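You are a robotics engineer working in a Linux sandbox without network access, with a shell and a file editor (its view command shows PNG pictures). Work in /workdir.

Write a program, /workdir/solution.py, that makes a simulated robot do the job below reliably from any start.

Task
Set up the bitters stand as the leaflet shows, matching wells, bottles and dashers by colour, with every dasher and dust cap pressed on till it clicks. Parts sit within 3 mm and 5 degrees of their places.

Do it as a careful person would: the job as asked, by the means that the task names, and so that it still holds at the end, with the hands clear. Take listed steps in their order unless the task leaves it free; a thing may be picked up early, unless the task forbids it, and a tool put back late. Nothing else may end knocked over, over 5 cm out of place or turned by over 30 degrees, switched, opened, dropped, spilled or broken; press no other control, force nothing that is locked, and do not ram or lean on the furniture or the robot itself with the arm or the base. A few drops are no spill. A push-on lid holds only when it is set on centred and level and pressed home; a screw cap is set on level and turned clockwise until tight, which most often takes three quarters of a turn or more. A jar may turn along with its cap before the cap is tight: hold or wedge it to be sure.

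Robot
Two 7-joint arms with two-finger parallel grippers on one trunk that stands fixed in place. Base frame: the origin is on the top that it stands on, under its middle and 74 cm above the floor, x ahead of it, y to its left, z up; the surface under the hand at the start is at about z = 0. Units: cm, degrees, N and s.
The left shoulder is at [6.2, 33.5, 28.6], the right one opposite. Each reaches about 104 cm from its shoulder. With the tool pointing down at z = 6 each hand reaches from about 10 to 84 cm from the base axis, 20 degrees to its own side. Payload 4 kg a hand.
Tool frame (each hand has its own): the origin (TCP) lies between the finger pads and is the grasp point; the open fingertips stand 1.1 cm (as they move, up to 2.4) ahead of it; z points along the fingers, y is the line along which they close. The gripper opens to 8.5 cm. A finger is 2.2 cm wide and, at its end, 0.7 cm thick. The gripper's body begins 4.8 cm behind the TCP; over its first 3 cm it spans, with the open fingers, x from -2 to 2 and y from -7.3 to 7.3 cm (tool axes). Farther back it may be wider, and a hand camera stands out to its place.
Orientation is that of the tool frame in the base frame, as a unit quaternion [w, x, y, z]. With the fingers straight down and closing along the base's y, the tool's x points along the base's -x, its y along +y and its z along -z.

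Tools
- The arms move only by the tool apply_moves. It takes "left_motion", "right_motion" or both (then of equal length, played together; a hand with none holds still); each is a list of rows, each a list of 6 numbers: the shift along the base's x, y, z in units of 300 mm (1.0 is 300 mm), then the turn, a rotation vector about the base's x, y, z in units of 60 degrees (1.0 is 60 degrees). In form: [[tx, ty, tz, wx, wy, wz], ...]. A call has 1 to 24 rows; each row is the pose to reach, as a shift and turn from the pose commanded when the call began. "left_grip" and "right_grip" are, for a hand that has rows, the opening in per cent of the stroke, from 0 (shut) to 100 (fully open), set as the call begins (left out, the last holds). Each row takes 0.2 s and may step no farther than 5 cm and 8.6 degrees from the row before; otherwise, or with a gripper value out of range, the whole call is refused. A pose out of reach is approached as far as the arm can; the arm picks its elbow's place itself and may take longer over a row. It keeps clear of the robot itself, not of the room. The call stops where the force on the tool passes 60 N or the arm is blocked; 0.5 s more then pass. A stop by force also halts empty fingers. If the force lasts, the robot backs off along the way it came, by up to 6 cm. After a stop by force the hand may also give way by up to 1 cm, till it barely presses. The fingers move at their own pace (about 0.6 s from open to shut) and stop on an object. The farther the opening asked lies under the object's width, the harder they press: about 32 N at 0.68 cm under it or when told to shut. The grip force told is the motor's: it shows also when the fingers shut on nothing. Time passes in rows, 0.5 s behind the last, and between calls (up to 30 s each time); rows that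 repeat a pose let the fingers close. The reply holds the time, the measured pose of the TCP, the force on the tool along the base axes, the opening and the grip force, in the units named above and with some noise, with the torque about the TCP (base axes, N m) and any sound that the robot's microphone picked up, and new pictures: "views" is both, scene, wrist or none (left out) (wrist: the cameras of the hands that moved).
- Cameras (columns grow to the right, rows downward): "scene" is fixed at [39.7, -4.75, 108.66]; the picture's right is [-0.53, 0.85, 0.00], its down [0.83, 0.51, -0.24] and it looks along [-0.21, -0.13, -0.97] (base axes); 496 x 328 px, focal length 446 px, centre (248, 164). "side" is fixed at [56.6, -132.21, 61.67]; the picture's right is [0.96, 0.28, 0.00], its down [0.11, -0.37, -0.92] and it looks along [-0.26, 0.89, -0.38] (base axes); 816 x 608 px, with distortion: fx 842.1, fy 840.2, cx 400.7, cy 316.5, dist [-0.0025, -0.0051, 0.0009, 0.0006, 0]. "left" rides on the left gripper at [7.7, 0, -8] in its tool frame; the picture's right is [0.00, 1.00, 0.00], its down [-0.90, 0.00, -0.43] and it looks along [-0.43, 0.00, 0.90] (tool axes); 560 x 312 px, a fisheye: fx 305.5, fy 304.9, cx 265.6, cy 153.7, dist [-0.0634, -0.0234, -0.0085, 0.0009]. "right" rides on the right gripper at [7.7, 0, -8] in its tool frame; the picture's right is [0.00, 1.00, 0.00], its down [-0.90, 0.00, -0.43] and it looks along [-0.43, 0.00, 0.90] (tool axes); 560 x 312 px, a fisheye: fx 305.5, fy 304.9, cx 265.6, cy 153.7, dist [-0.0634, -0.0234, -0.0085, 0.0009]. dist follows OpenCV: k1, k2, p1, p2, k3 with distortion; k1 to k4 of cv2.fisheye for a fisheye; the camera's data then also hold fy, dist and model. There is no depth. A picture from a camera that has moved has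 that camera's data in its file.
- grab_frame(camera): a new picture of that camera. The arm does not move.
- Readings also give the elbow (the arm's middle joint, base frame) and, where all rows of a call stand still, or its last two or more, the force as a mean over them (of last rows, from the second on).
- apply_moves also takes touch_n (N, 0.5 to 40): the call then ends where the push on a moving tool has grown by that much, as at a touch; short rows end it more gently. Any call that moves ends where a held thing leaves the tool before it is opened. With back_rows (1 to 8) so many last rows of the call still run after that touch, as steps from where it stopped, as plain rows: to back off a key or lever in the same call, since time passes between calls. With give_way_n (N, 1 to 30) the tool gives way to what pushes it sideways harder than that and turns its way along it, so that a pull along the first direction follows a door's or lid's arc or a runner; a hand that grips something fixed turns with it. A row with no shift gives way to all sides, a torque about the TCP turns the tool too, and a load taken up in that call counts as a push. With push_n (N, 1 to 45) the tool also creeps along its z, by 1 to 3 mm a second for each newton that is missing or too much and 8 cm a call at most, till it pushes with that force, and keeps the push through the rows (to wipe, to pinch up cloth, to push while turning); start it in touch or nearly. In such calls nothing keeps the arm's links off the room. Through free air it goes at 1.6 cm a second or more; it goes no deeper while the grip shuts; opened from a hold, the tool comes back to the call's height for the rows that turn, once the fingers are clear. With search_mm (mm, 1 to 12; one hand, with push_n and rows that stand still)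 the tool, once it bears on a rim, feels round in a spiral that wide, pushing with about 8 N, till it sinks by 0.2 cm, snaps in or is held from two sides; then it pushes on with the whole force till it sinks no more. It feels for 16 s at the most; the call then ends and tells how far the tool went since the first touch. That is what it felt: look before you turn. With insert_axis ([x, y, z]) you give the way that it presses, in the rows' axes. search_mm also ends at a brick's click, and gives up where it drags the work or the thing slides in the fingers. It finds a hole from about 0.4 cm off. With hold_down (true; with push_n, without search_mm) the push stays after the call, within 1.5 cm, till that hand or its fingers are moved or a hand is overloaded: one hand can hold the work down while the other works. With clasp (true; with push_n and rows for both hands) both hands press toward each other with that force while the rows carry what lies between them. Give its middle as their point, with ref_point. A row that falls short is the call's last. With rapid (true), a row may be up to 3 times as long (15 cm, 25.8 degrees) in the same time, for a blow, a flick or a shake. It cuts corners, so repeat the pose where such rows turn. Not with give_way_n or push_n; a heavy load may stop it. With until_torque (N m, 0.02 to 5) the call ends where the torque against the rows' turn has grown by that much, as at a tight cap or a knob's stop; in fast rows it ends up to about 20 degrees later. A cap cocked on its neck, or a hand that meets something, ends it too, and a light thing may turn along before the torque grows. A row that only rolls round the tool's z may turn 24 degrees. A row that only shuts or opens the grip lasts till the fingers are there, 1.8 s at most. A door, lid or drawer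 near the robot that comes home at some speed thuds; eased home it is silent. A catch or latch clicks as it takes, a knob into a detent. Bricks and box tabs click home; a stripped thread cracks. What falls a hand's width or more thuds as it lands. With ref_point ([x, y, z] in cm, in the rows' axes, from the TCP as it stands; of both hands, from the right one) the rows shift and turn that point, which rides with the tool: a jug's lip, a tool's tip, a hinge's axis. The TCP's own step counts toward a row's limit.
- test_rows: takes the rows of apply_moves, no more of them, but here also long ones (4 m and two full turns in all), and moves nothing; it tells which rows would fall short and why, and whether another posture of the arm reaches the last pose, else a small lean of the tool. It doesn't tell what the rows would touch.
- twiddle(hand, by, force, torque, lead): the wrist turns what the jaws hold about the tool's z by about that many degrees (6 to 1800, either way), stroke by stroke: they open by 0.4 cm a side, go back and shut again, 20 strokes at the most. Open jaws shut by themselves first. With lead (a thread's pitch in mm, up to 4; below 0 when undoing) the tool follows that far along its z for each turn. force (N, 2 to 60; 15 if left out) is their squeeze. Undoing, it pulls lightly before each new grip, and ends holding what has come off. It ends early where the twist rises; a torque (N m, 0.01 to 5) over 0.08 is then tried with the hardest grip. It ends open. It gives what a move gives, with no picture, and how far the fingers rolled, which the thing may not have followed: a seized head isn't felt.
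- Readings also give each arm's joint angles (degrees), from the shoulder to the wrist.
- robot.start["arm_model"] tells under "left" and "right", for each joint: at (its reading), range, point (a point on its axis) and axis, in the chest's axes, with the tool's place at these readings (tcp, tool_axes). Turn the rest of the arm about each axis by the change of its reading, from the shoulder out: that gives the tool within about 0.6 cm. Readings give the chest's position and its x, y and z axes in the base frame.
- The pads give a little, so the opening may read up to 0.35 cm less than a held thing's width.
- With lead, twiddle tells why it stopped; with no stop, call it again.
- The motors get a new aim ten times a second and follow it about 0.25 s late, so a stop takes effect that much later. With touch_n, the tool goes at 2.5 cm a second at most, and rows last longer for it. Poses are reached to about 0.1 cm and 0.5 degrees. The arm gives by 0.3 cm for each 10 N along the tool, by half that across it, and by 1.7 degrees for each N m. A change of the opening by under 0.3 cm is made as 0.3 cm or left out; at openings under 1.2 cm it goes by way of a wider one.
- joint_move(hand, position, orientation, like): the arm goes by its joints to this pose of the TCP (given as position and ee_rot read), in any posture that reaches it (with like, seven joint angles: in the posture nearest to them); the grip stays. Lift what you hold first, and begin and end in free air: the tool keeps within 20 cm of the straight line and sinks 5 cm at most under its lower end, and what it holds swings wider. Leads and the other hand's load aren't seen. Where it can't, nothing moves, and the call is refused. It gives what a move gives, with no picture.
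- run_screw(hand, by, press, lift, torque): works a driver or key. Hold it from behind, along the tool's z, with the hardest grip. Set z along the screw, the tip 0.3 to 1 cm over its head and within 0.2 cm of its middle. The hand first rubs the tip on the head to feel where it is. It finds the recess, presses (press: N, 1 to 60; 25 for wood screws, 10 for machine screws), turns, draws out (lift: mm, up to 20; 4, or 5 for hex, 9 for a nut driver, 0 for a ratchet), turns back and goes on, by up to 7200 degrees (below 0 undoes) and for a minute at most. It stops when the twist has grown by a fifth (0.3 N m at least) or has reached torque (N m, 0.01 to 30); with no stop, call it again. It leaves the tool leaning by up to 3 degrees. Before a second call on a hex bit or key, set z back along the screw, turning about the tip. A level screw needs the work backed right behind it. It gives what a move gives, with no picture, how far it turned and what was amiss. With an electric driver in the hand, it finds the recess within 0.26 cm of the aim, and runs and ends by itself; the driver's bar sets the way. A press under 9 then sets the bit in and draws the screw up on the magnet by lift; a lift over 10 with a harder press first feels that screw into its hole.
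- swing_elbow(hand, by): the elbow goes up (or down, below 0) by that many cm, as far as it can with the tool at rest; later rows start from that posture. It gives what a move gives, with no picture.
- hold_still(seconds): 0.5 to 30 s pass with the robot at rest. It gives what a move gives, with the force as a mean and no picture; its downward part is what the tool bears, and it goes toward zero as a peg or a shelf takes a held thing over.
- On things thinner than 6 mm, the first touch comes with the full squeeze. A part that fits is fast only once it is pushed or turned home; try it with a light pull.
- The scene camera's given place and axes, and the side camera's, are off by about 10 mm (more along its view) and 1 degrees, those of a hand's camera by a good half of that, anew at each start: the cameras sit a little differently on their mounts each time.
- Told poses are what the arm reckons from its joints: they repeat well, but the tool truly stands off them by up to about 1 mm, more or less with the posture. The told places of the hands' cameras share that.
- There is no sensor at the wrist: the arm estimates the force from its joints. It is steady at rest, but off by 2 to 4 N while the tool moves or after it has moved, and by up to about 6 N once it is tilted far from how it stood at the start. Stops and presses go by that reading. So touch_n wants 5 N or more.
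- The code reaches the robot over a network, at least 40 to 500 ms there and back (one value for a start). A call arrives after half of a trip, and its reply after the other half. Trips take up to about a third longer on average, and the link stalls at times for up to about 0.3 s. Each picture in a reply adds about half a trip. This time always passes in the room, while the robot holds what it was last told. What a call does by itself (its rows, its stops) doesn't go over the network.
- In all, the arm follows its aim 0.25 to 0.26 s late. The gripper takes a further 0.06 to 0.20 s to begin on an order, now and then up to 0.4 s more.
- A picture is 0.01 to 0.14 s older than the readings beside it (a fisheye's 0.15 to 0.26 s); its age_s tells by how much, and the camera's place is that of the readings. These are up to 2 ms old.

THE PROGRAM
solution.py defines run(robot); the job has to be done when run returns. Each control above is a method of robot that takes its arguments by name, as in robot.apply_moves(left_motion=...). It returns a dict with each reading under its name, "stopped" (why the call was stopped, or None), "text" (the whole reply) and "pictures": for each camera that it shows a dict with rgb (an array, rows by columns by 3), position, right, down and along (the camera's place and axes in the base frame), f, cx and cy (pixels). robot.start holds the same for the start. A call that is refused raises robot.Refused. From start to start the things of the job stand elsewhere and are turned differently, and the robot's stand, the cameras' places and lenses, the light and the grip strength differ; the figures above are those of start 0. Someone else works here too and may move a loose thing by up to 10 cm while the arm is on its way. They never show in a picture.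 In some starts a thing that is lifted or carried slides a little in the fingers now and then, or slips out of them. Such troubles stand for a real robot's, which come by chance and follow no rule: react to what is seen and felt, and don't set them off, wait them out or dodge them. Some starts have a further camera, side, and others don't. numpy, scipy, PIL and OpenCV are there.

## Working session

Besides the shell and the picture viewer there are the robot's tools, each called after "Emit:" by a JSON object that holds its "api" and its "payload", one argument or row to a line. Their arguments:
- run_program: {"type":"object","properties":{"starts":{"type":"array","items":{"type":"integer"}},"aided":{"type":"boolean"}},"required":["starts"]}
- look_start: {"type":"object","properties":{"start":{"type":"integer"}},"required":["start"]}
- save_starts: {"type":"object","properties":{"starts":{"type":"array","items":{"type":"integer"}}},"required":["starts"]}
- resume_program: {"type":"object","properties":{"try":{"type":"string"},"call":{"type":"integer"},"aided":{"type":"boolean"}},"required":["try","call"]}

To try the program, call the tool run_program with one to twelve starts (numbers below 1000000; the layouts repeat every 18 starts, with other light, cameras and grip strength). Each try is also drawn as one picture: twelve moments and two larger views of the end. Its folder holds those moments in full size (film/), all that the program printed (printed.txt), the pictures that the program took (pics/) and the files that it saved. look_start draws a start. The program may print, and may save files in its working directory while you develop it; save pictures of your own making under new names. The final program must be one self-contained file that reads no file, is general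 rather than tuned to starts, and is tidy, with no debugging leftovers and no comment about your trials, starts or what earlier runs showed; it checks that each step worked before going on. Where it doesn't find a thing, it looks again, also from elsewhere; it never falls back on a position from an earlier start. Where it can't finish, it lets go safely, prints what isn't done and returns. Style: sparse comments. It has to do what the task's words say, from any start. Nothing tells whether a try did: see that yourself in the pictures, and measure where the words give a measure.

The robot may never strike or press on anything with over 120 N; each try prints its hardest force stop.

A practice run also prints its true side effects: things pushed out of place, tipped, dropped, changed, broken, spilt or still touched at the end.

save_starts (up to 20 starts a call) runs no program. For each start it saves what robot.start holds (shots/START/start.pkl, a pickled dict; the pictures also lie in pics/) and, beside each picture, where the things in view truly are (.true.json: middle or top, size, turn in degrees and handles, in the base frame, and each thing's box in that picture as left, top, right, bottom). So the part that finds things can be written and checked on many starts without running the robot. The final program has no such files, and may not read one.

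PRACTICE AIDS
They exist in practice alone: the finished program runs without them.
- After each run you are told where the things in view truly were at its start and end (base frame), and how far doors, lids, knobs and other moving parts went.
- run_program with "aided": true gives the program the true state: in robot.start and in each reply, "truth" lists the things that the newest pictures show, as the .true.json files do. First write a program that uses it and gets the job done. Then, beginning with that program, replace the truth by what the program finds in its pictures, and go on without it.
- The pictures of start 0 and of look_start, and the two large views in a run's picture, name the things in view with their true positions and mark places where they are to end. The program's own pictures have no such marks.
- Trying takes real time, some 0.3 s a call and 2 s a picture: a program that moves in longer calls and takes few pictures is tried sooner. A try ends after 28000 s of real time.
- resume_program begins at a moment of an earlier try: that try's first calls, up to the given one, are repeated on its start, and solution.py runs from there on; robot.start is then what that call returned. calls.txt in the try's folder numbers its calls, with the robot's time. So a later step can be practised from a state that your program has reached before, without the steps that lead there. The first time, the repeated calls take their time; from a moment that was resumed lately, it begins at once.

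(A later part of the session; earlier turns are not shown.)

```bash
cd /workdir; mkdir -p v; python3 -c "
from PIL import Image
import numpy as np
for k in range(3):
    W=Image.new('RGB',(1500,1000))
    for i in range(6):
        im=Image.open(f'shots/{k*6+i}/pics/000_scene.png'); print(im.size)
        im.thumbnail((500,500))
        W.paste(im,((i%3)*500,(i//3)*500))
    W.save(f'v/scene{k}.png')
im=Image.open('shots/0/pics/000_side.png').crop((280,150,700,520)).resize((1680,1480),Image.LANCZOS).save('v/a.png')
"
```

```text
(496, 328)
(496, 328)
(496, 328)
(496, 328)
(496, 328)
(496, 328)
(496, 328)
(496, 328)
(496, 328)
(496, 328)
(496, 328)
(496, 328)
(496, 328)
(496, 328)
(496, 328)
(496, 328)
(496, 328)
(496, 328)
```

View /workdir/v/a.png

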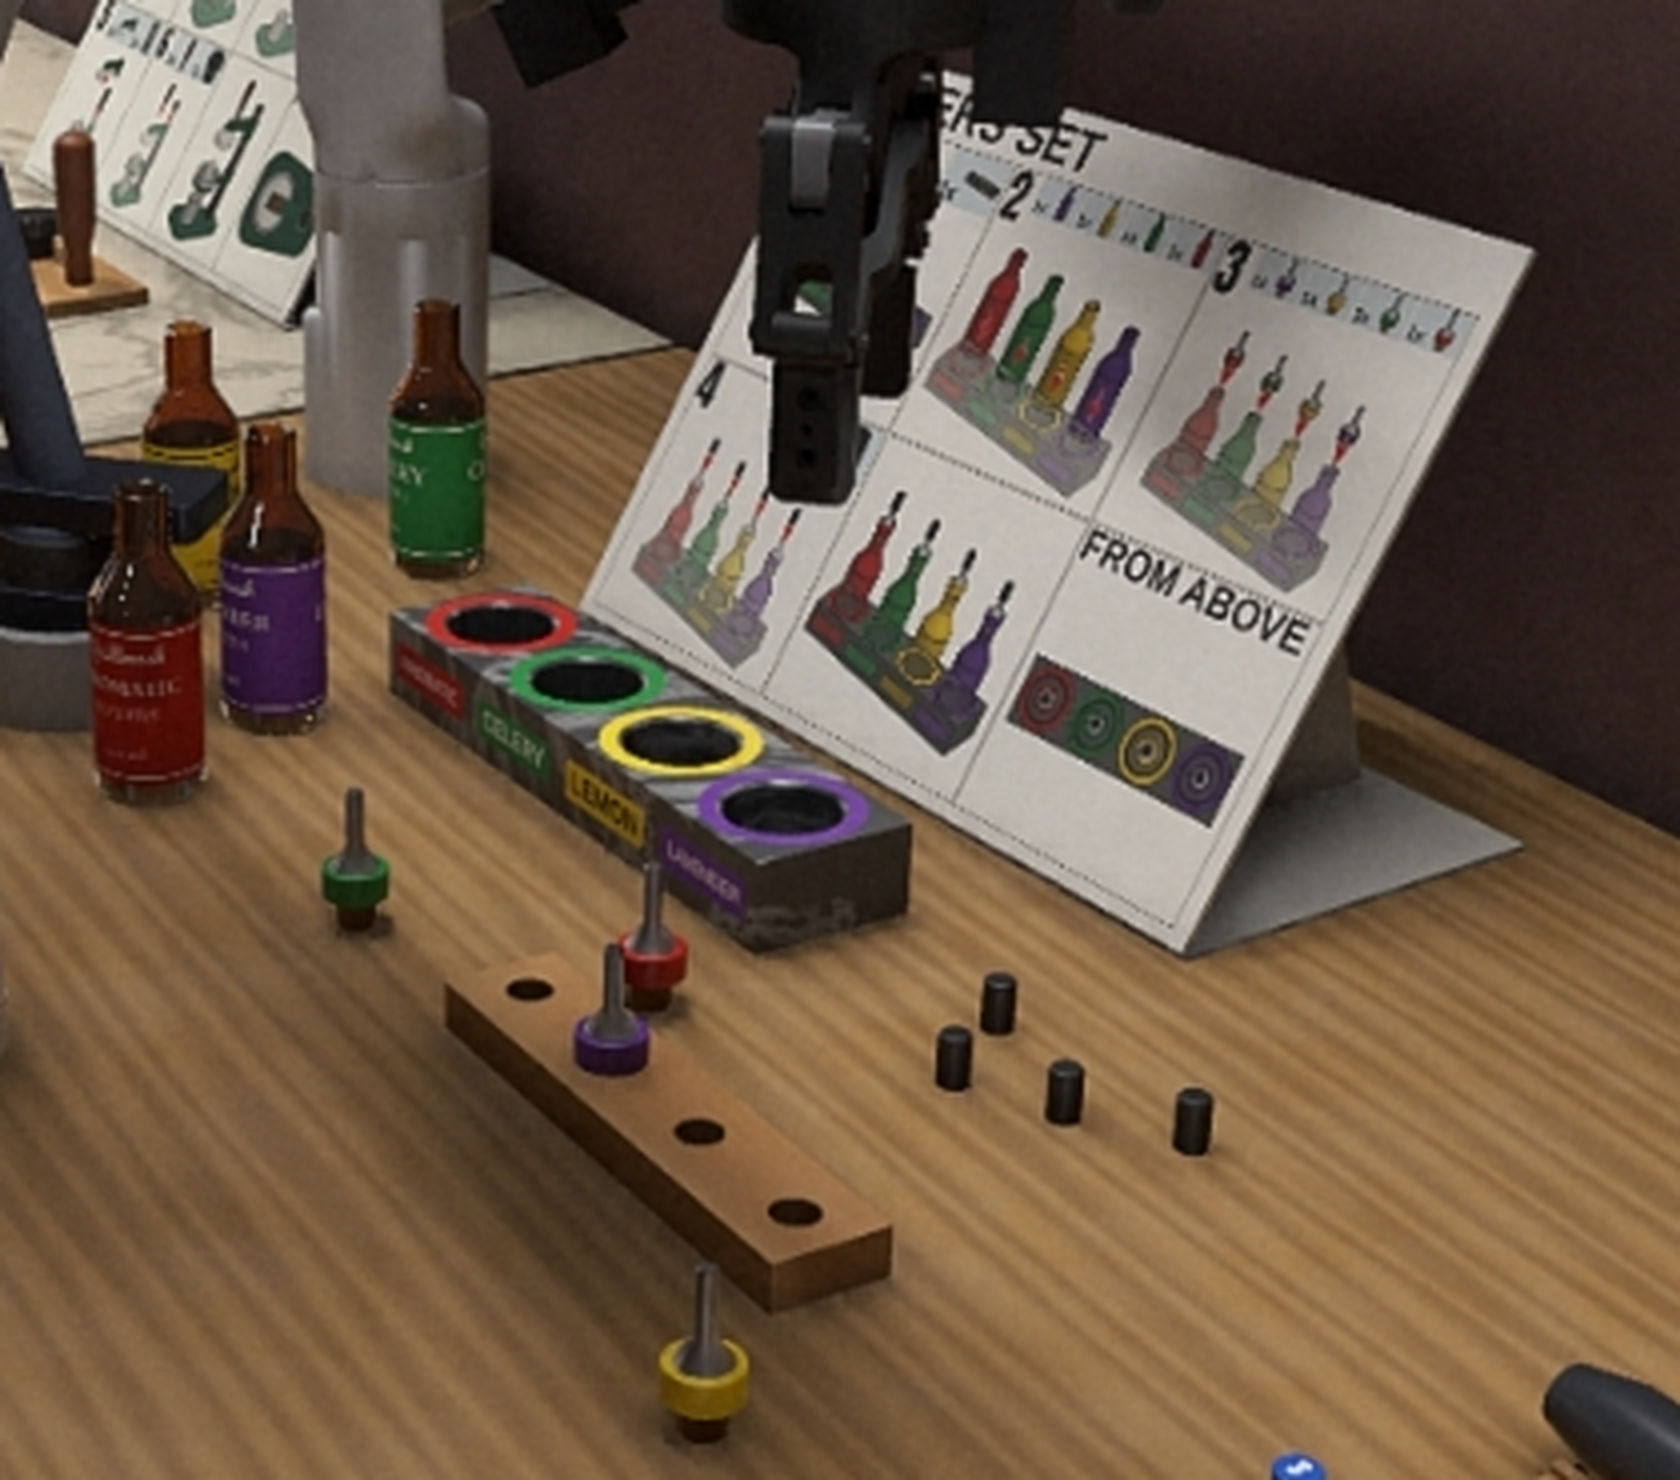

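```bash
cd /workdir; python3 -c "
import json,glob
for s in range(18):
    T={}
    for c in ['scene','side','left','right']:
        try: d=json.load(open(f'shots/{s}/pics/000_{c}.true.json'))
        except: continue
        for t in d['things']:
            T[(t['name'],tuple(t['centre']))]=t
    import pickle
    st=pickle.load(open(f'shots/{s}/start.pkl','rb'))
    print('==',s,st['left_position'],st['right_position'],len(st['pictures']), st['pictures']['scene']['position'], st['pictures']['side']['position'] if 'side' in st['pictures'] else None)
    if s>7:
      print('; '.join(f\"{t['name'].replace('bitters ','')} {t['centre'][0]},{t['centre'][1]}\"+(f\" yaw{t['yaw']}\" if t['size'][0]>10 else '')+(f\" TILT{t['tilt']} yaw{t['yaw']}\" if t['tilt'] else '')+(' UP' if t['foot_top_z'][0]>0.3 else '') for k,t in sorted(T.items())))
"
python3 -c "
from PIL import Image
W=Image.new('RGB',(496*4,328*5))
for i in range(18):
    im=Image.open(f'/workdir/shots/{i}/pics/000_scene.png')
    W.paste(im,((i%4)*496,(i//4)*328))
W.save('/workdir/v/scene.png')
"
```

```text
== 0 [45.97, 1.46, 36.06] [42.61, -46.0, 32.68] 4 [ 39.7   -4.75 108.66] [  56.6  -132.21   61.67]
== 1 [53.61, 8.88, 28.77] [49.24, -36.18, 25.73] 4 [ 26.61 -65.99  80.76] [-10.05  21.19 102.43]
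== 2 [45.84, 3.71, 36.02] [46.88, -37.72, 28.73] 4 [ 37.16 -80.02  59.74] [  5.33   3.47 104.05]
== 3 [45.94, 2.69, 36.05] [41.91, -34.53, 25.92] 4 [ 17.17  -8.37 108.32] [ -23.58 -115.4    46.01]
== 4 [36.75, 8.02, 32.56] [45.27, -30.06, 27.38] 4 [ -8.35   6.1  102.  ] [ 58.47 -76.83  33.95]
== 5 [44.63, 10.86, 27.11] [50.29, -20.56, 26.45] 4 [48.31 93.81 44.01] [-95.66 250.06  95.31]
== 6 [40.18, 22.32, 29.54] [44.41, -11.99, 30.04] 4 [ 34.28 -59.85  72.09] [ -2.64 -23.05 100.38]
== 7 [44.61, 11.02, 30.0] [40.02, -22.61, 35.48] 4 [ 32.45 -75.35  53.39] [-10.86  -2.26  98.92]
== 8 [45.86, 2.97, 24.97] [41.14, -35.59, 33.69] 4 [ -8.38  -7.16 109.2 ] [ -12.87 -128.51   45.57]
stand 36.4,-9.4 yaw-102.0; drying block 24.1,-30.1 yaw-91.0; dust cap 36.5,-27.6; dust cap 37.8,-38.3; dust cap 42.0,-28.9; dust cap 45.3,-32.9; green bottle 33.4,29.5; green dasher 25.0,-3.9; leaflet 61.3,-7.9 yaw-92.0; nozzle 36.3,-58.6 TILT90 yaw172.0 UP; purple bottle 34.4,17.0; purple dasher 22.5,-15.0; red bottle 18.0,12.1; red dasher 18.4,-26.3; yellow bottle 18.2,35.0; yellow dasher 28.3,-46.4 TILT90 yaw-163.0
== 9 [49.63, 31.46, 29.14] [36.66, -8.24, 32.56] 4 [ -1.65  -7.31 102.5 ] [ 61.55 -58.96  48.21]
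stand 42.2,11.5 yaw85.0; drying block 22.3,-12.0 yaw-90.0; dust cap 31.8,-4.9; dust cap 32.8,-19.7; dust cap 45.0,-18.9; dust cap 46.1,-8.9; green bottle 32.2,47.8; green dasher 27.3,17.2; leaflet 60.1,13.9 yaw-89.0; purple bottle 20.2,21.3; purple dasher 20.4,5.4; red bottle 35.0,39.2; red dasher 11.8,-2.7; yellow bottle 19.4,51.0; yellow dasher 38.2,-12.3
== 10 [41.45, 19.91, 34.25] [48.23, -25.17, 27.75] 4 [106.19 -27.26  78.41] [143.34 -78.71  38.18]
stand 41.2,7.2 yaw-8.0; drying block 47.3,-5.3 yaw-2.0; dust cap 57.5,-10.7; dust cap 63.7,-0.7; dust cap 67.7,10.6; dust cap 71.3,19.1; green bottle 12.8,-8.4; green dasher 55.1,-15.1; leaflet 42.3,28.0 yaw11.0; purple bottle 15.3,-0.1; purple dasher 43.2,-14.7 TILT90 yaw2.0; red bottle 26.0,-12.1; red dasher 50.2,-5.4 UP; yellow bottle 8.0,-16.7; yellow dasher 64.2,-8.8
== 11 [36.92, -6.93, 34.87] [40.31, -41.06, 33.12] 4 [ -1.94  23.42 102.69] [ -24.75 -122.88   36.78]
stand 33.7,-9.8 yaw-98.0; dust cap 23.7,-16.7; dust cap 24.0,-31.1; dust cap 31.8,-32.0; dust cap 42.3,-42.6; green bottle 29.7,21.5; green dasher 23.8,-11.9; leaflet 55.6,-0.3 yaw-92.0; nozzle 31.3,-58.6 TILT90 yaw172.0 UP; nozzle rest 31.3,-59.5; purple bottle 21.1,3.5; purple dasher 16.0,-24.6 UP; red bottle 13.3,3.8; red dasher 4.5,-18.5; yellow bottle 17.1,31.0; yellow dasher 22.1,-44.3
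== 12 [54.09, -5.52, 31.35] [37.41, -39.39, 33.2] 4 [ -35.98 -111.97   67.48] [-30.75  53.88  50.82]
stand 36.0,-15.5 yaw-84.0; blue button 27.6,-64.0; drying block 18.3,-32.3 yaw-94.0; dust cap 27.3,-49.2; dust cap 32.9,-41.8; dust cap 38.8,-39.7; dust cap 46.2,-44.7; green bottle 39.8,22.5; green dasher 28.1,-21.2 TILT90 yaw-60.0; leaflet 56.3,-20.4 yaw-90.0; purple bottle 26.1,5.0; purple dasher 18.6,-29.4 UP; red bottle 11.7,5.8; red dasher 26.3,-32.8 TILT90 yaw-92.0; yellow bottle 12.2,18.0; yellow dasher 28.7,-37.6
== 13 [44.55, 11.27, 25.4] [47.49, -26.45, 31.24] 4 [-16.69 -43.31  81.84] [ 32.86 -79.31  44.21]
stand 41.0,3.8 yaw-92.0; dust cap 21.7,-17.2; dust cap 32.7,-20.3; dust cap 36.7,-21.4; dust cap 39.4,-16.8; green bottle 30.2,38.1; green dasher 10.2,0.7 UP; leaflet 60.7,2.9 yaw-93.0; nozzle 36.3,-48.6 TILT90 yaw172.0 UP; nozzle rest 36.3,-49.5; purple bottle 29.3,15.7; purple dasher 20.5,-9.7; red bottle 24.7,28.2; red dasher 10.6,-10.8 UP; yellow bottle 15.3,28.1; yellow dasher 23.1,-34.7
== 14 [40.12, 22.51, 29.95] [43.54, -14.82, 31.75] 4 [-28.35  57.02  71.03] [ 21.63 -74.28  49.06]
stand 32.0,11.8 yaw89.0; drying block 15.4,-12.4 yaw-96.0; dust cap 24.4,-3.5; dust cap 26.4,-12.7; dust cap 35.6,-20.4; dust cap 35.9,-11.4; green bottle 31.9,39.0; green dasher 9.7,5.4; leaflet 49.1,15.7 yaw-85.0; nozzle 31.3,-43.6 TILT90 yaw172.0 UP; purple bottle 12.8,23.0; purple dasher 15.7,-9.5 UP; red bottle 2.7,18.4; red dasher 15.1,-15.3 UP; yellow bottle 23.2,41.7; yellow dasher 16.5,-29.4 TILT90 yaw173.0
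== 15 [37.39, -4.08, 28.24] [44.65, -46.98, 26.18] 4 [ -0.78  -5.42 108.9 ] [ 43.29 109.06  52.74]
stand 38.2,-5.8 yaw-71.0; dust cap 31.8,-34.5; dust cap 31.8,-27.7; dust cap 36.6,-24.8; dust cap 43.3,-36.1; green bottle 42.2,18.3; green dasher 16.0,-11.6; leaflet 61.0,-9.9 yaw-87.0; nozzle 36.3,-58.6 TILT90 yaw172.0 UP; nozzle rest 36.3,-59.5; purple bottle 34.9,17.1; purple dasher 23.6,-20.4 UP; red bottle 13.4,9.3; red dasher 4.6,-24.6; yellow bottle 7.9,23.4; yellow dasher 17.7,-25.0
== 16 [36.39, 9.58, 35.08] [46.48, -28.12, 31.69] 4 [ 29.   -86.89  32.21] [ 8.37 91.47 32.28]
stand 37.1,2.7 yaw-74.0; dust cap 26.0,-34.0; dust cap 33.0,-16.2; dust cap 37.7,-18.7; dust cap 48.3,-28.9; green bottle 23.8,28.1; green dasher 25.6,1.6; leaflet 59.0,0.0 yaw-90.0; nozzle 36.3,-48.6 TILT90 yaw172.0 UP; nozzle rest 36.3,-49.5; purple bottle 17.3,11.5; purple dasher 11.6,-1.8; red bottle 10.3,21.5; red dasher 22.3,-19.9 UP; yellow bottle 29.0,36.9; yellow dasher 13.3,-27.8
== 17 [41.03, 20.84, 28.03] [42.63, -17.17, 30.69] 4 [ 68.71 -30.01 102.4 ] [118.88 -48.53  41.31]
stand 47.4,5.0 yaw4.0; drying block 59.9,-10.2 yaw7.0; dust cap 54.2,-2.5; dust cap 70.6,-2.9; dust cap 71.8,9.2; dust cap 76.3,0.6; green bottle 11.4,5.1; green dasher 50.5,-2.6 TILT90 yaw2.0; leaflet 46.5,28.1 yaw0.0; purple bottle 25.4,9.7; purple dasher 56.0,-2.9 TILT90 yaw-1.0; red bottle 27.7,-24.5; red dasher 74.9,-4.7; yellow bottle 6.2,-15.6; yellow dasher 68.5,-9.2 UP
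```

View /workdir/v/scene.png

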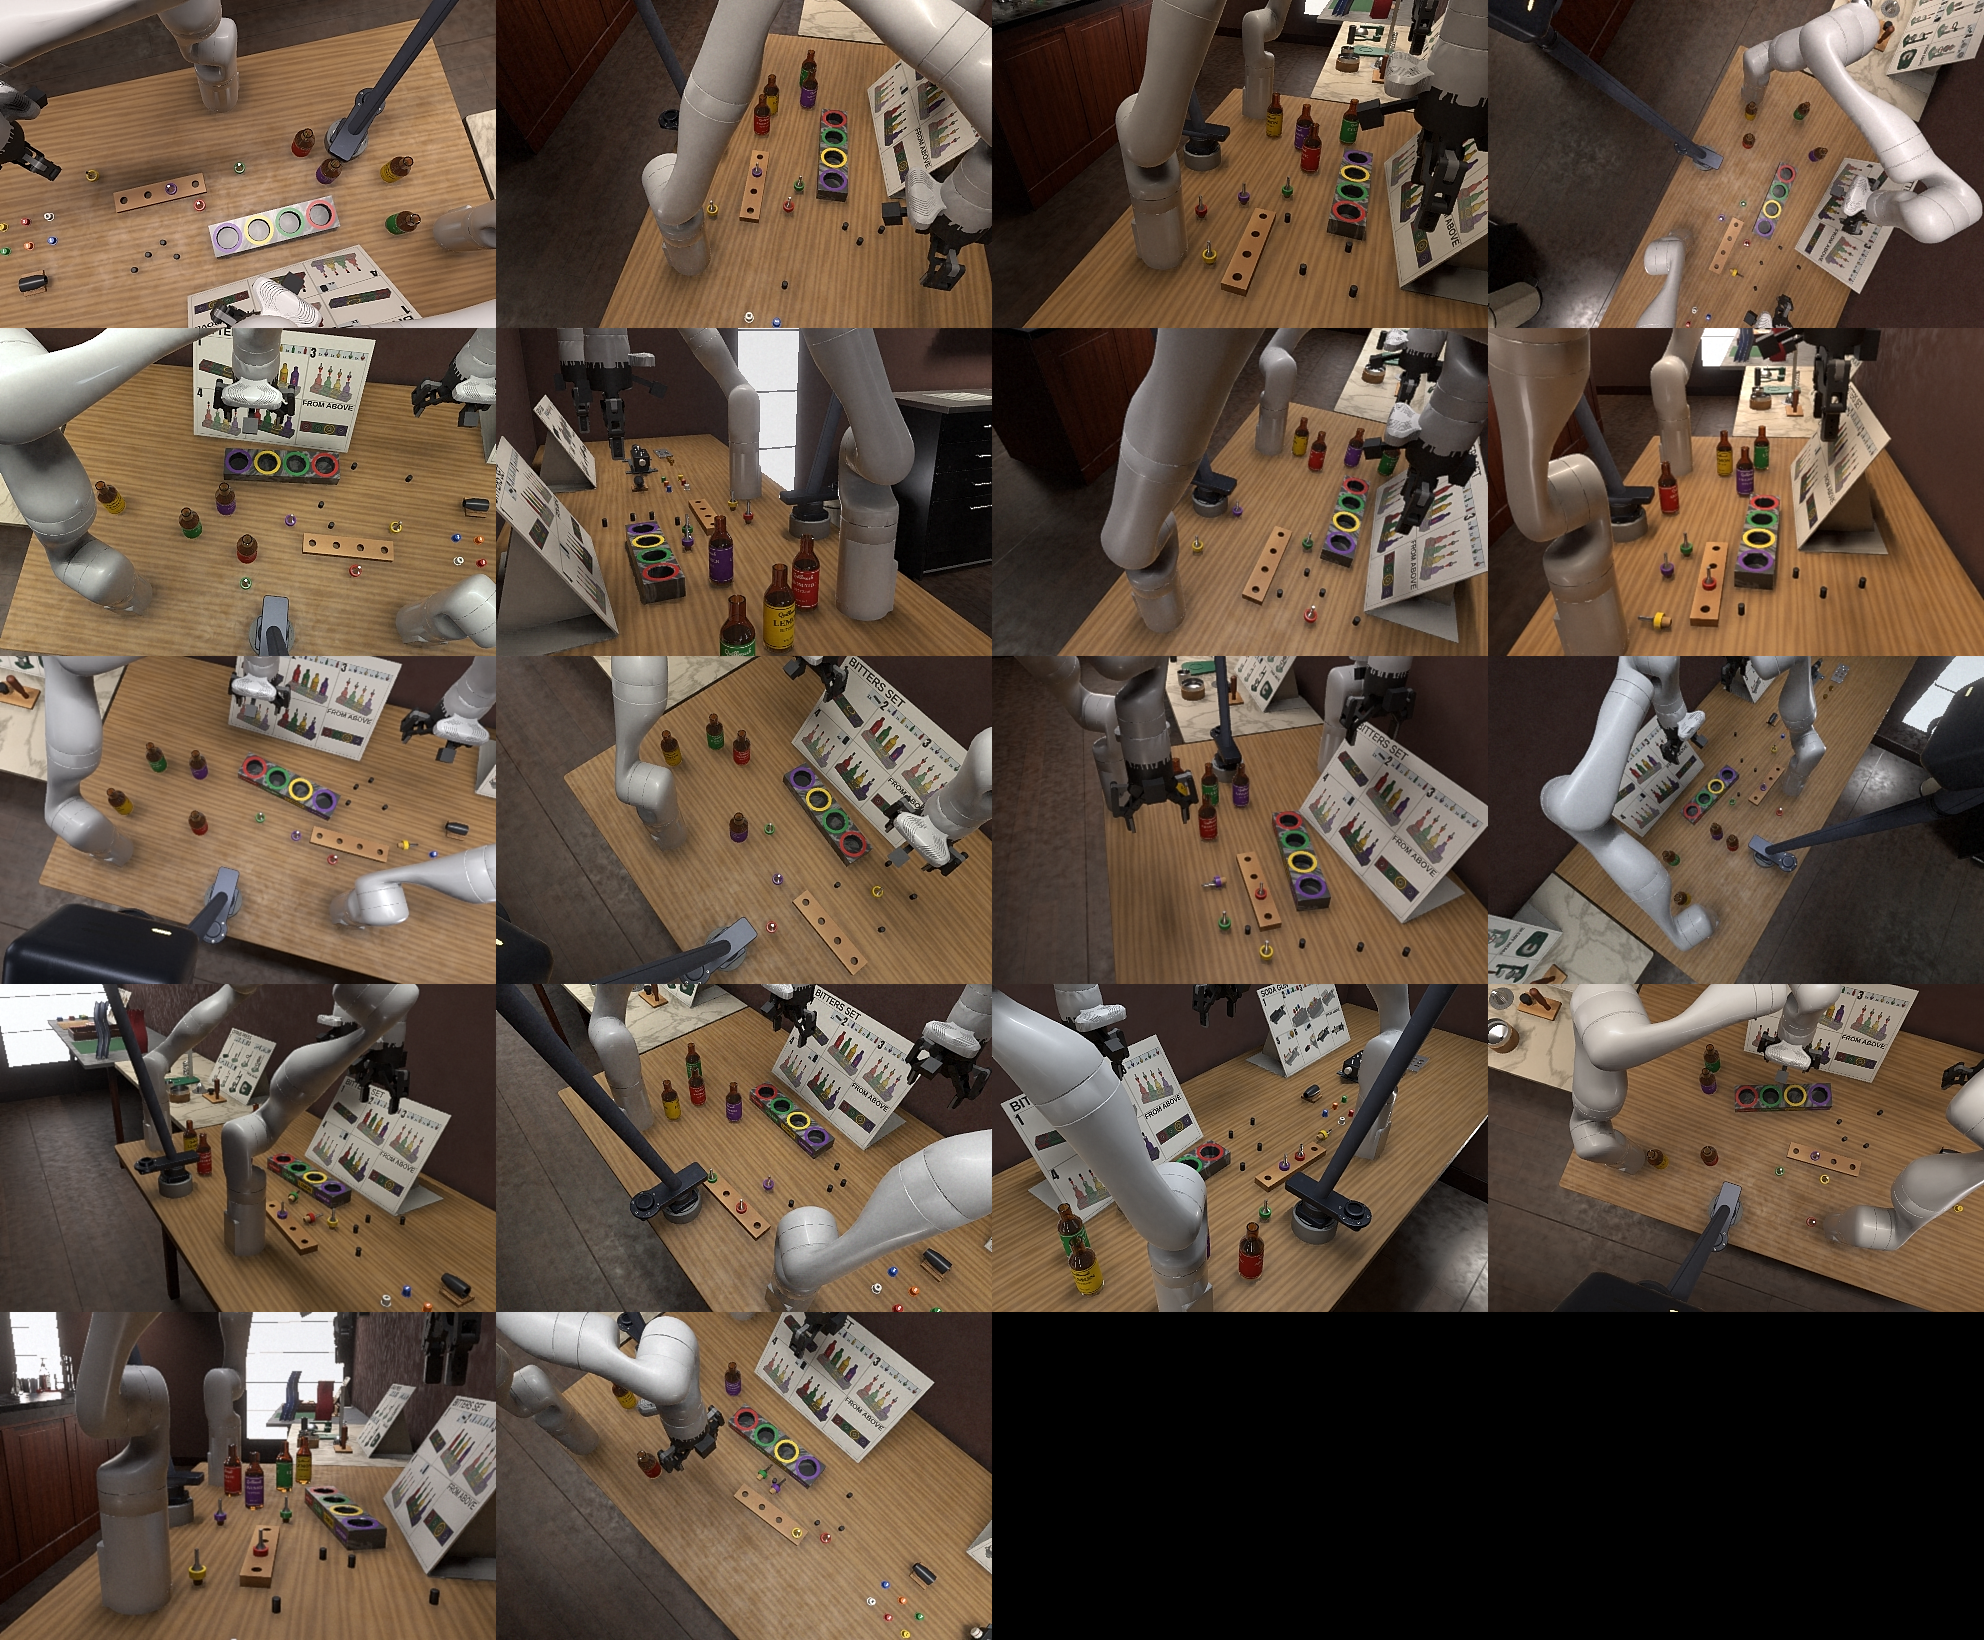

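Emit:
{"api": "look_start", "payload": {
  "start": 9
}}

```text
t: 0.0
left_position: [49.63, 31.46, 29.14]
left_ee_rot: [0.004, 0.0, 1.0, 0.0]
left_contact_force: [0.0, 0.0, 0.0]
left_wrist_torque: [0.0, 0.0, 0.0]
left_opening: 8.51
left_gripper_force: 0.1
left_joint angles: [-36.1, 29.6, -60.9, 86.0, 26.1, 79.3, 153.8]
left_elbow: [21.9, 45.69, 65.41]
right_position: [36.66, -8.24, 32.56]
right_ee_rot: [-0.001, -0.001, 1.0, 0.0]
right_contact_force: [0.0, 0.0, 0.0]
right_wrist_torque: [0.0, 0.0, 0.0]
right_opening: 8.51
right_gripper_force: 0.1
right_joint angles: [25.9, 12.7, -16.2, 89.2, 3.5, 78.7, 137.6]
right_elbow: [14.41, -29.49, 69.69]
chest position: [-0.01, -0.01, 28.59]
chest axes: [[1.0, 0.0004, 0.0], [-0.0004, 1.0, 0.0], [0.0, 0.0, 1.0]]
pictures: runs/002_start9/pics/000_scene.png, runs/002_start9/pics/000_right.png, runs/002_start9/pics/000_left.png, runs/002_start9/pics/000_side.png
```

```bash
cd /workdir; python3 -c "
from PIL import Image
W=Image.new('RGB',(408*5,304*4))
for i in range(18):
    im=Image.open(f'/workdir/shots/{i}/pics/000_side.png'); print(im.size,end='')
    im.thumbnail((408,304))
    W.paste(im,((i%5)*408,(i//5)*304))
W.save('/workdir/v/side.png')
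"
```

```text
(816, 608)(816, 608)(816, 608)(816, 608)(816, 608)(816, 608)(816, 608)(816, 608)(816, 608)(816, 608)(816, 608)(816, 608)(816, 608)(816, 608)(816, 608)(816, 608)(816, 608)(816, 608)
```

View /workdir/v/side.png

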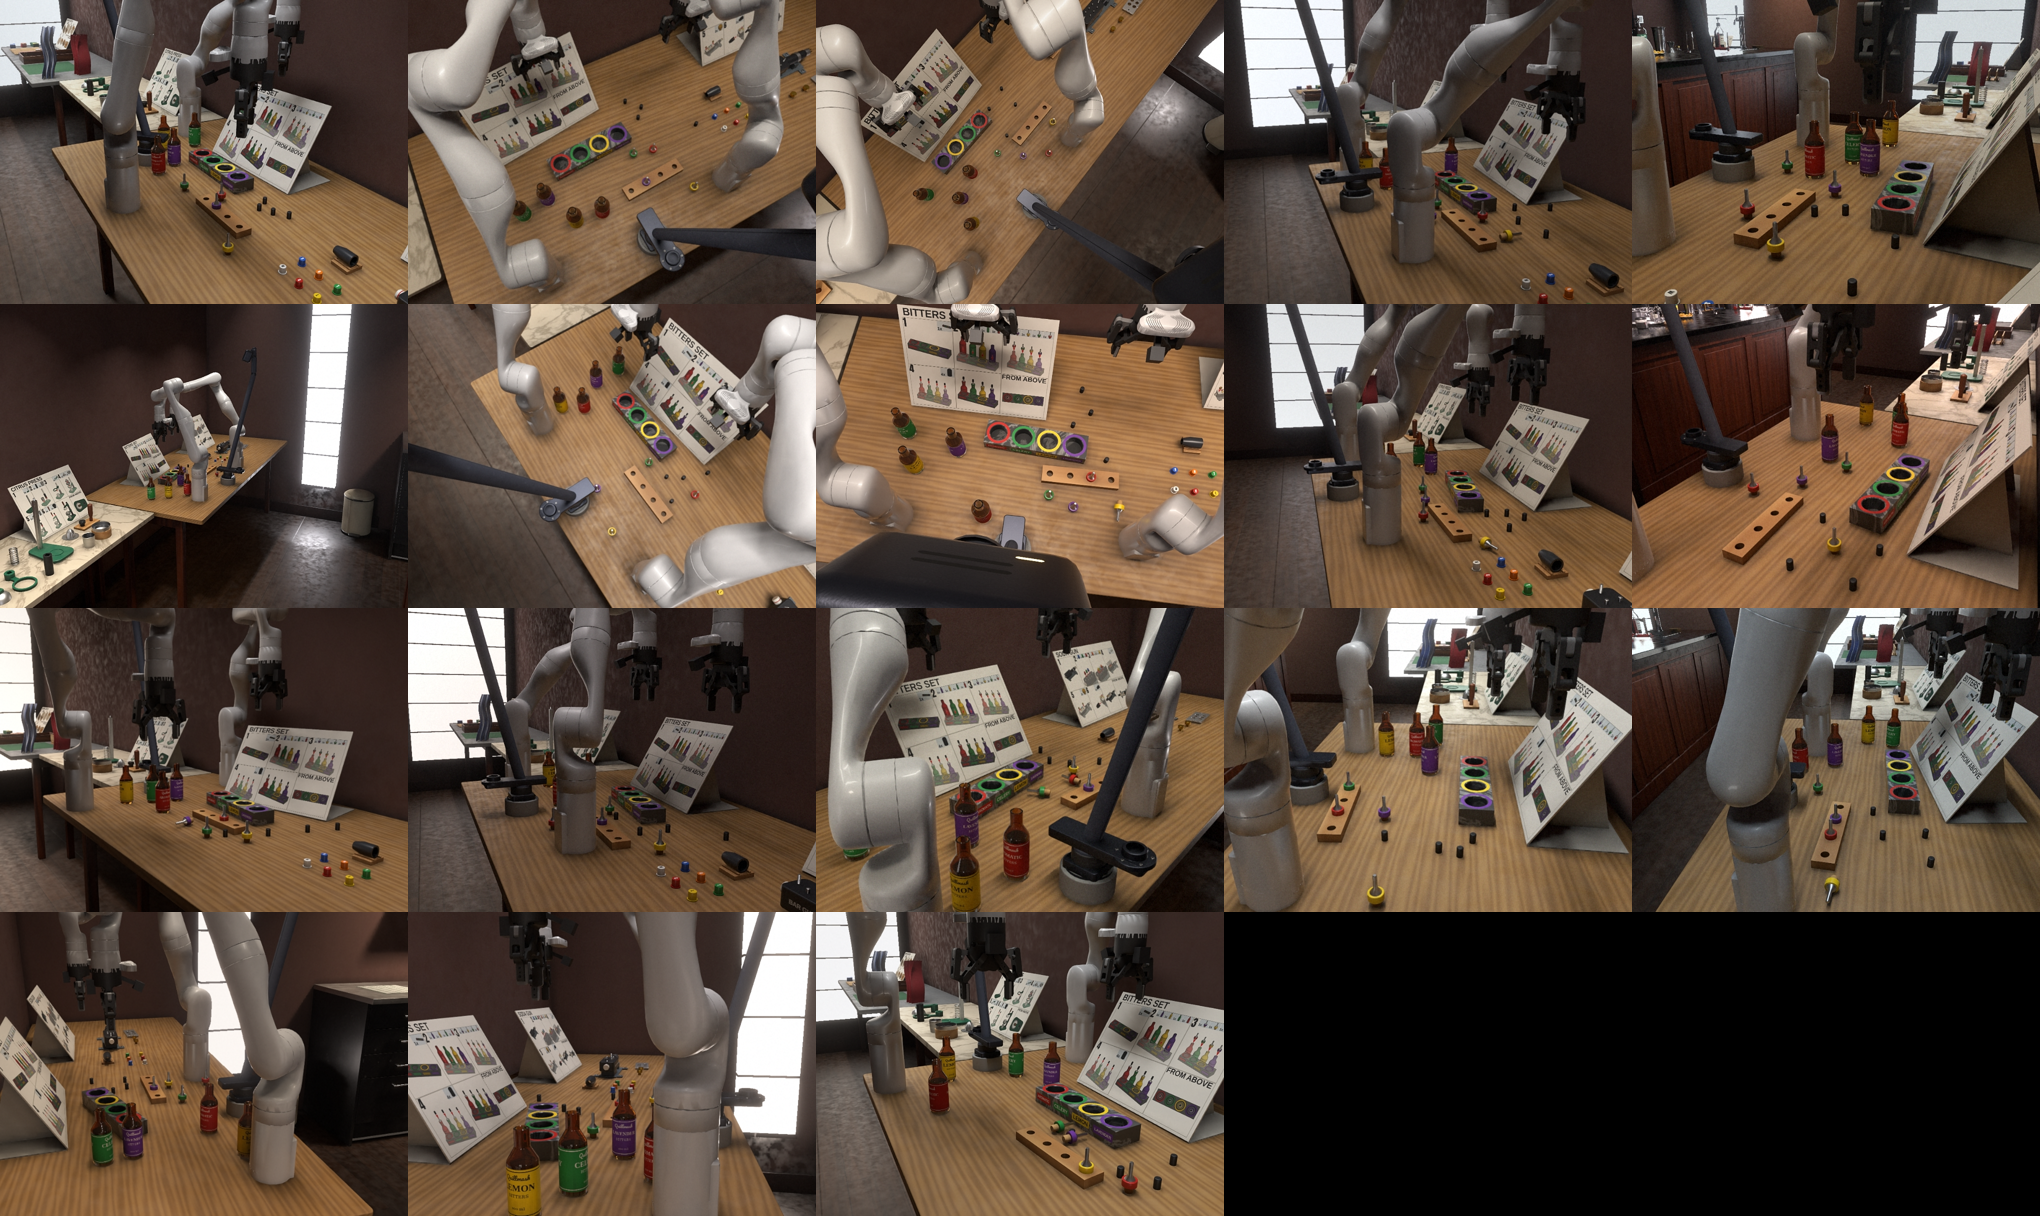

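```bash
cd /workdir; python3 -c "
from PIL import Image
a=Image.open('shots/17/pics/000_side.png').crop((396,140,816,590)).resize((1260,1350),Image.LANCZOS)
a.save('v/a.png')
"
```

```text
(no output)
```

View /workdir/v/a.png

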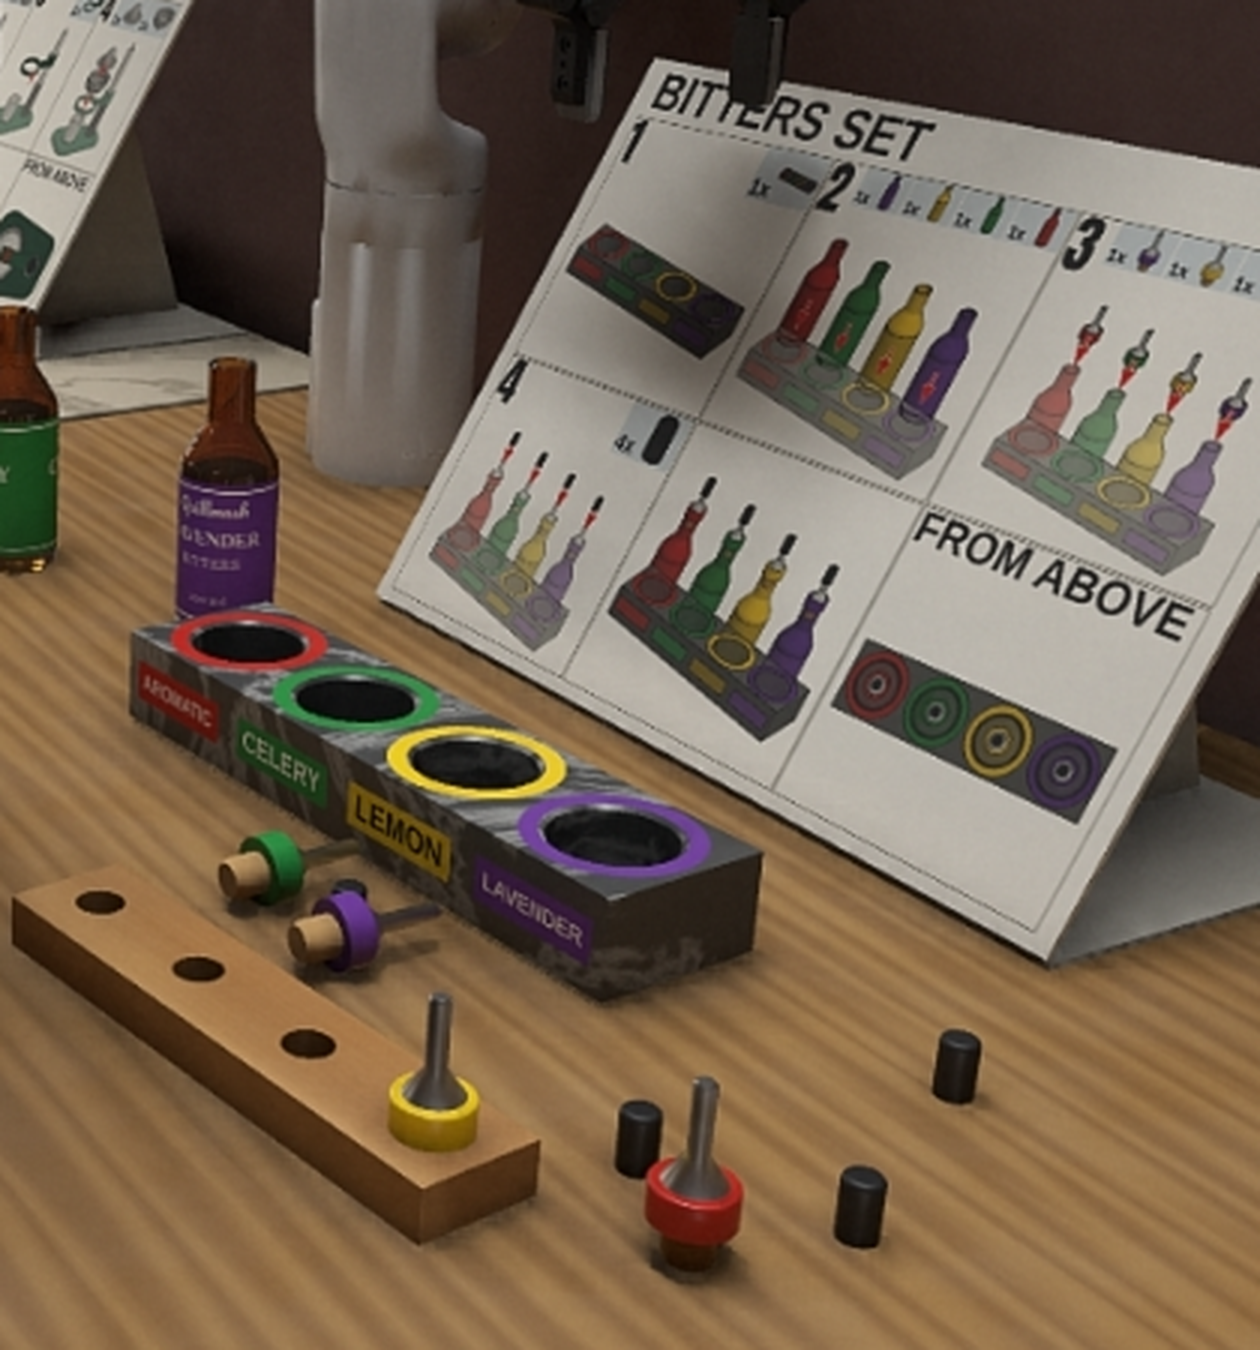

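View /workdir/runs/002_start9/pics/000_side.png

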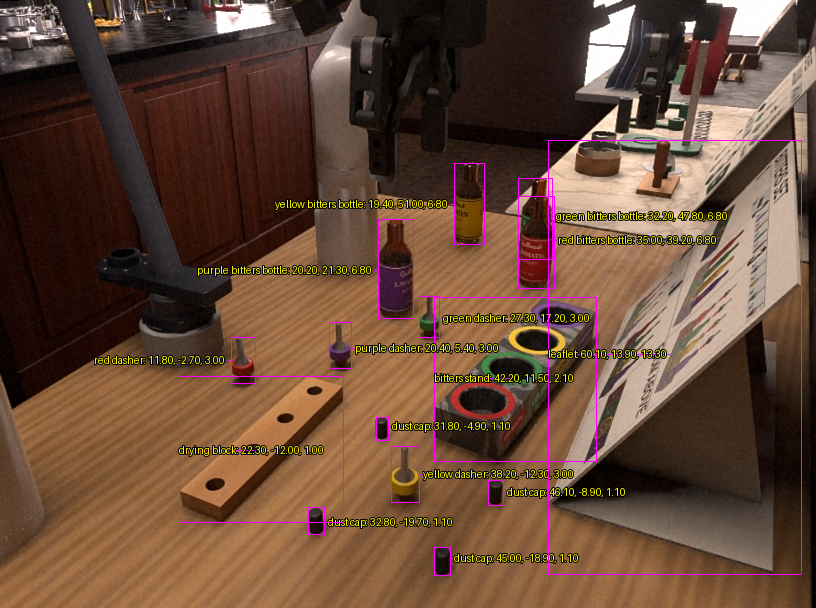

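```bash
cd /workdir
python3 -c "
import pickle,numpy as np
from scipy.spatial.transform import Rotation as Ro
np.set_printoptions(precision=3,suppress=True,linewidth=200)
for s in range(18):
    st=pickle.load(open(f'shots/{s}/start.pkl','rb'))
    for h in ['left','right']:
        p=st['pictures'][h]; q=st[h+'_ee_rot']; R=Ro.from_quat(q[1:]+q[:1]).as_matrix()
        print(s,h[0],R.T@(p['position']-st[h+'_position']),R.T@p['along'],R.T@p['right'],p['f'],p['cx'],p['cy'],p.get('dist'),p['rgb'].mean((0,1)).round(0))
"
python3 -c "
from PIL import Image
W=Image.new('RGB',(560*3,312*4))
for k,i in enumerate([1,3,5,7,10,12]):
  for j,h in enumerate(['left','right']):
    im=Image.open(f'/workdir/shots/{i}/pics/000_{h}.png')
    W.paste(im,((k%3)*560,((k//3)*2+j)*312))
W.save('/workdir/v/a.png')
"
```

```text
0 l [ 7.694 -0.006 -8.015] [-0.429  0.002  0.903] [ 0.     1.    -0.002] 305.5 265.6 153.7 [-0.063 -0.023 -0.009  0.001] [122. 109.  96.]
0 r [ 7.65  0.06 -8.01] [-0.431  0.     0.902] [-0.001  1.    -0.   ] 305.5 265.6 153.7 [-0.063 -0.023 -0.009  0.001] [127. 100.  72.]
1 l [ 7.68  0.   -7.99] [-0.431 -0.001  0.902] [0.002 1.    0.002] 305.5 265.6 153.7 [-0.063 -0.023 -0.009  0.001] [104.  86.  70.]
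1 r [ 7.75   0.035 -8.   ] [-0.429 -0.001  0.903] [-0.     1.     0.002] 305.5 265.6 153.7 [-0.063 -0.023 -0.009  0.001] [107.  83.  62.]
2 l [ 7.674  0.025 -8.055] [-0.429 -0.002  0.903] [-0.002  1.     0.001] 305.5 265.6 153.7 [-0.063 -0.023 -0.009  0.001] [107.  91.  72.]
2 r [ 7.71   0.085 -8.01 ] [-0.429 -0.002  0.903] [-0.001  1.     0.001] 305.5 265.6 153.7 [-0.063 -0.023 -0.009  0.001] [105.  83.  62.]
3 l [ 7.724 -0.001 -8.035] [-0.431  0.     0.902] [ 0.001  1.    -0.   ] 305.5 265.6 153.7 [-0.063 -0.023 -0.009  0.001] [118. 104.  87.]
3 r [ 7.654  0.055 -7.855] [-0.432 -0.     0.902] [0.001 1.    0.001] 305.5 265.6 153.7 [-0.063 -0.023 -0.009  0.001] [112.  89.  66.]
4 l [ 7.69   0.035 -7.98 ] [-0.429 -0.001  0.903] [-0.002  1.     0.   ] 305.5 265.6 153.7 [-0.063 -0.023 -0.009  0.001] [130. 103.  76.]
4 r [ 7.674 -0.085 -8.015] [-0.429 -0.     0.903] [-0.002  1.    -0.001] 305.5 265.6 153.7 [-0.063 -0.023 -0.009  0.001] [125.  97.  69.]
5 l [ 7.69   0.031 -8.05 ] [-0.43  -0.     0.903] [-0.  1.  0.] 305.5 265.6 153.7 [-0.063 -0.023 -0.009  0.001] [121. 101.  78.]
5 r [ 7.7  -0.07 -8.02] [-0.43   0.001  0.903] [-0.001  1.    -0.002] 305.5 265.6 153.7 [-0.063 -0.023 -0.009  0.001] [109.  88.  67.]
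6 l [ 7.7   0.03 -8.02] [-0.43   0.     0.903] [0.001 1.    0.   ] 305.5 265.6 153.7 [-0.063 -0.023 -0.009  0.001] [99. 86. 71.]
6 r [ 7.63 -0.02 -8.  ] [-0.429  0.001  0.903] [ 0.001  1.    -0.   ] 305.5 265.6 153.7 [-0.063 -0.023 -0.009  0.001] [132. 113.  95.]
7 l [ 7.7   -0.026 -8.04 ] [-0.429  0.002  0.903] [-0.001  1.    -0.002] 305.5 265.6 153.7 [-0.063 -0.023 -0.009  0.001] [115. 104.  88.]
7 r [ 7.68   0.049 -8.02 ] [-0.429  0.001  0.903] [ 0.     1.    -0.001] 305.5 265.6 153.7 [-0.063 -0.023 -0.009  0.001] [147. 117.  89.]
8 l [ 7.69  -0.021 -8.04 ] [-0.431  0.001  0.902] [-0.     1.    -0.001] 305.5 265.6 153.7 [-0.063 -0.023 -0.009  0.001] [126.  96.  71.]
8 r [ 7.754  0.05  -8.015] [-0.43  -0.     0.903] [0.001 1.    0.   ] 305.5 265.6 153.7 [-0.063 -0.023 -0.009  0.001] [113.  85.  64.]
9 l [ 7.686  0.01  -8.032] [-0.428 -0.001  0.904] [-0.001  1.     0.001] 305.5 265.6 153.7 [-0.063 -0.023 -0.009  0.001] [105.  90.  73.]
9 r [ 7.706 -0.015 -7.985] [-0.43  -0.001  0.903] [-0.003  1.     0.   ] 305.5 265.6 153.7 [-0.063 -0.023 -0.009  0.001] [124.  97.  71.]
10 l [ 7.684  0.009 -8.015] [-0.429  0.002  0.903] [-0.     1.    -0.002] 305.5 265.6 153.7 [-0.063 -0.023 -0.009  0.001] [94. 81. 68.]
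10 r [ 7.66  -0.017 -8.   ] [-0.43   0.002  0.903] [ 0.     1.    -0.002] 305.5 265.6 153.7 [-0.063 -0.023 -0.009  0.001] [86. 69. 53.]
11 l [ 7.686  0.017 -8.025] [-0.432  0.001  0.902] [-0.001  1.    -0.002] 305.5 265.6 153.7 [-0.063 -0.023 -0.009  0.001] [106.  86.  71.]
11 r [ 7.68  -0.045 -8.01 ] [-0.431  0.001  0.902] [-0.001  1.    -0.002] 305.5 265.6 153.7 [-0.063 -0.023 -0.009  0.001] [93. 75. 61.]
12 l [ 7.71   0.005 -8.04 ] [-0.431 -0.001  0.902] [0.    1.    0.001] 305.5 265.6 153.7 [-0.063 -0.023 -0.009  0.001] [100.  85.  70.]
12 r [ 7.62  -0.036 -8.01 ] [-0.431  0.001  0.902] [ 0.001  1.    -0.   ] 305.5 265.6 153.7 [-0.063 -0.023 -0.009  0.001] [126. 107.  85.]
13 l [ 7.654  0.    -8.025] [-0.429 -0.     0.903] [0.002 1.    0.001] 305.5 265.6 153.7 [-0.063 -0.023 -0.009  0.001] [124. 105.  86.]
13 r [ 7.71  -0.074 -8.02 ] [-0.43  -0.     0.903] [0.002 1.    0.001] 305.5 265.6 153.7 [-0.063 -0.023 -0.009  0.001] [124. 106.  87.]
14 l [ 7.664 -0.005 -8.015] [-0.429 -0.     0.903] [-0.001  1.    -0.   ] 305.5 265.6 153.7 [-0.063 -0.023 -0.009  0.001] [108. 102.  94.]
14 r [ 7.664 -0.094 -8.036] [-0.43  -0.     0.903] [-0.  1.  0.] 305.5 265.6 153.7 [-0.063 -0.023 -0.009  0.001] [76. 65. 55.]
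15 l [ 7.68  0.   -8.04] [-0.43  -0.001  0.903] [-0.001  1.     0.001] 305.5 265.6 153.7 [-0.063 -0.023 -0.009  0.001] [117.  93.  70.]
15 r [ 7.73  0.02 -7.98] [-0.431 -0.002  0.902] [-0.001  1.     0.002] 305.5 265.6 153.7 [-0.063 -0.023 -0.009  0.001] [112.  88.  65.]
16 l [ 7.68   0.015 -8.02 ] [-0.431 -0.001  0.902] [-0.001  1.     0.   ] 305.5 265.6 153.7 [-0.063 -0.023 -0.009  0.001] [127. 106.  84.]
16 r [ 7.68 -0.07 -8.02] [-0.431  0.001  0.902] [ 0.001  1.    -0.001] 305.5 265.6 153.7 [-0.063 -0.023 -0.009  0.001] [123. 102.  84.]
17 l [ 7.674 -0.02  -8.015] [-0.43   0.002  0.903] [ 0.     1.    -0.002] 305.5 265.6 153.7 [-0.063 -0.023 -0.009  0.001] [117. 105.  88.]
17 r [ 7.72 -0.06 -8.02] [-0.431  0.002  0.902] [ 0.001  1.    -0.002] 305.5 265.6 153.7 [-0.063 -0.023 -0.009  0.001] [105.  87.  67.]
```

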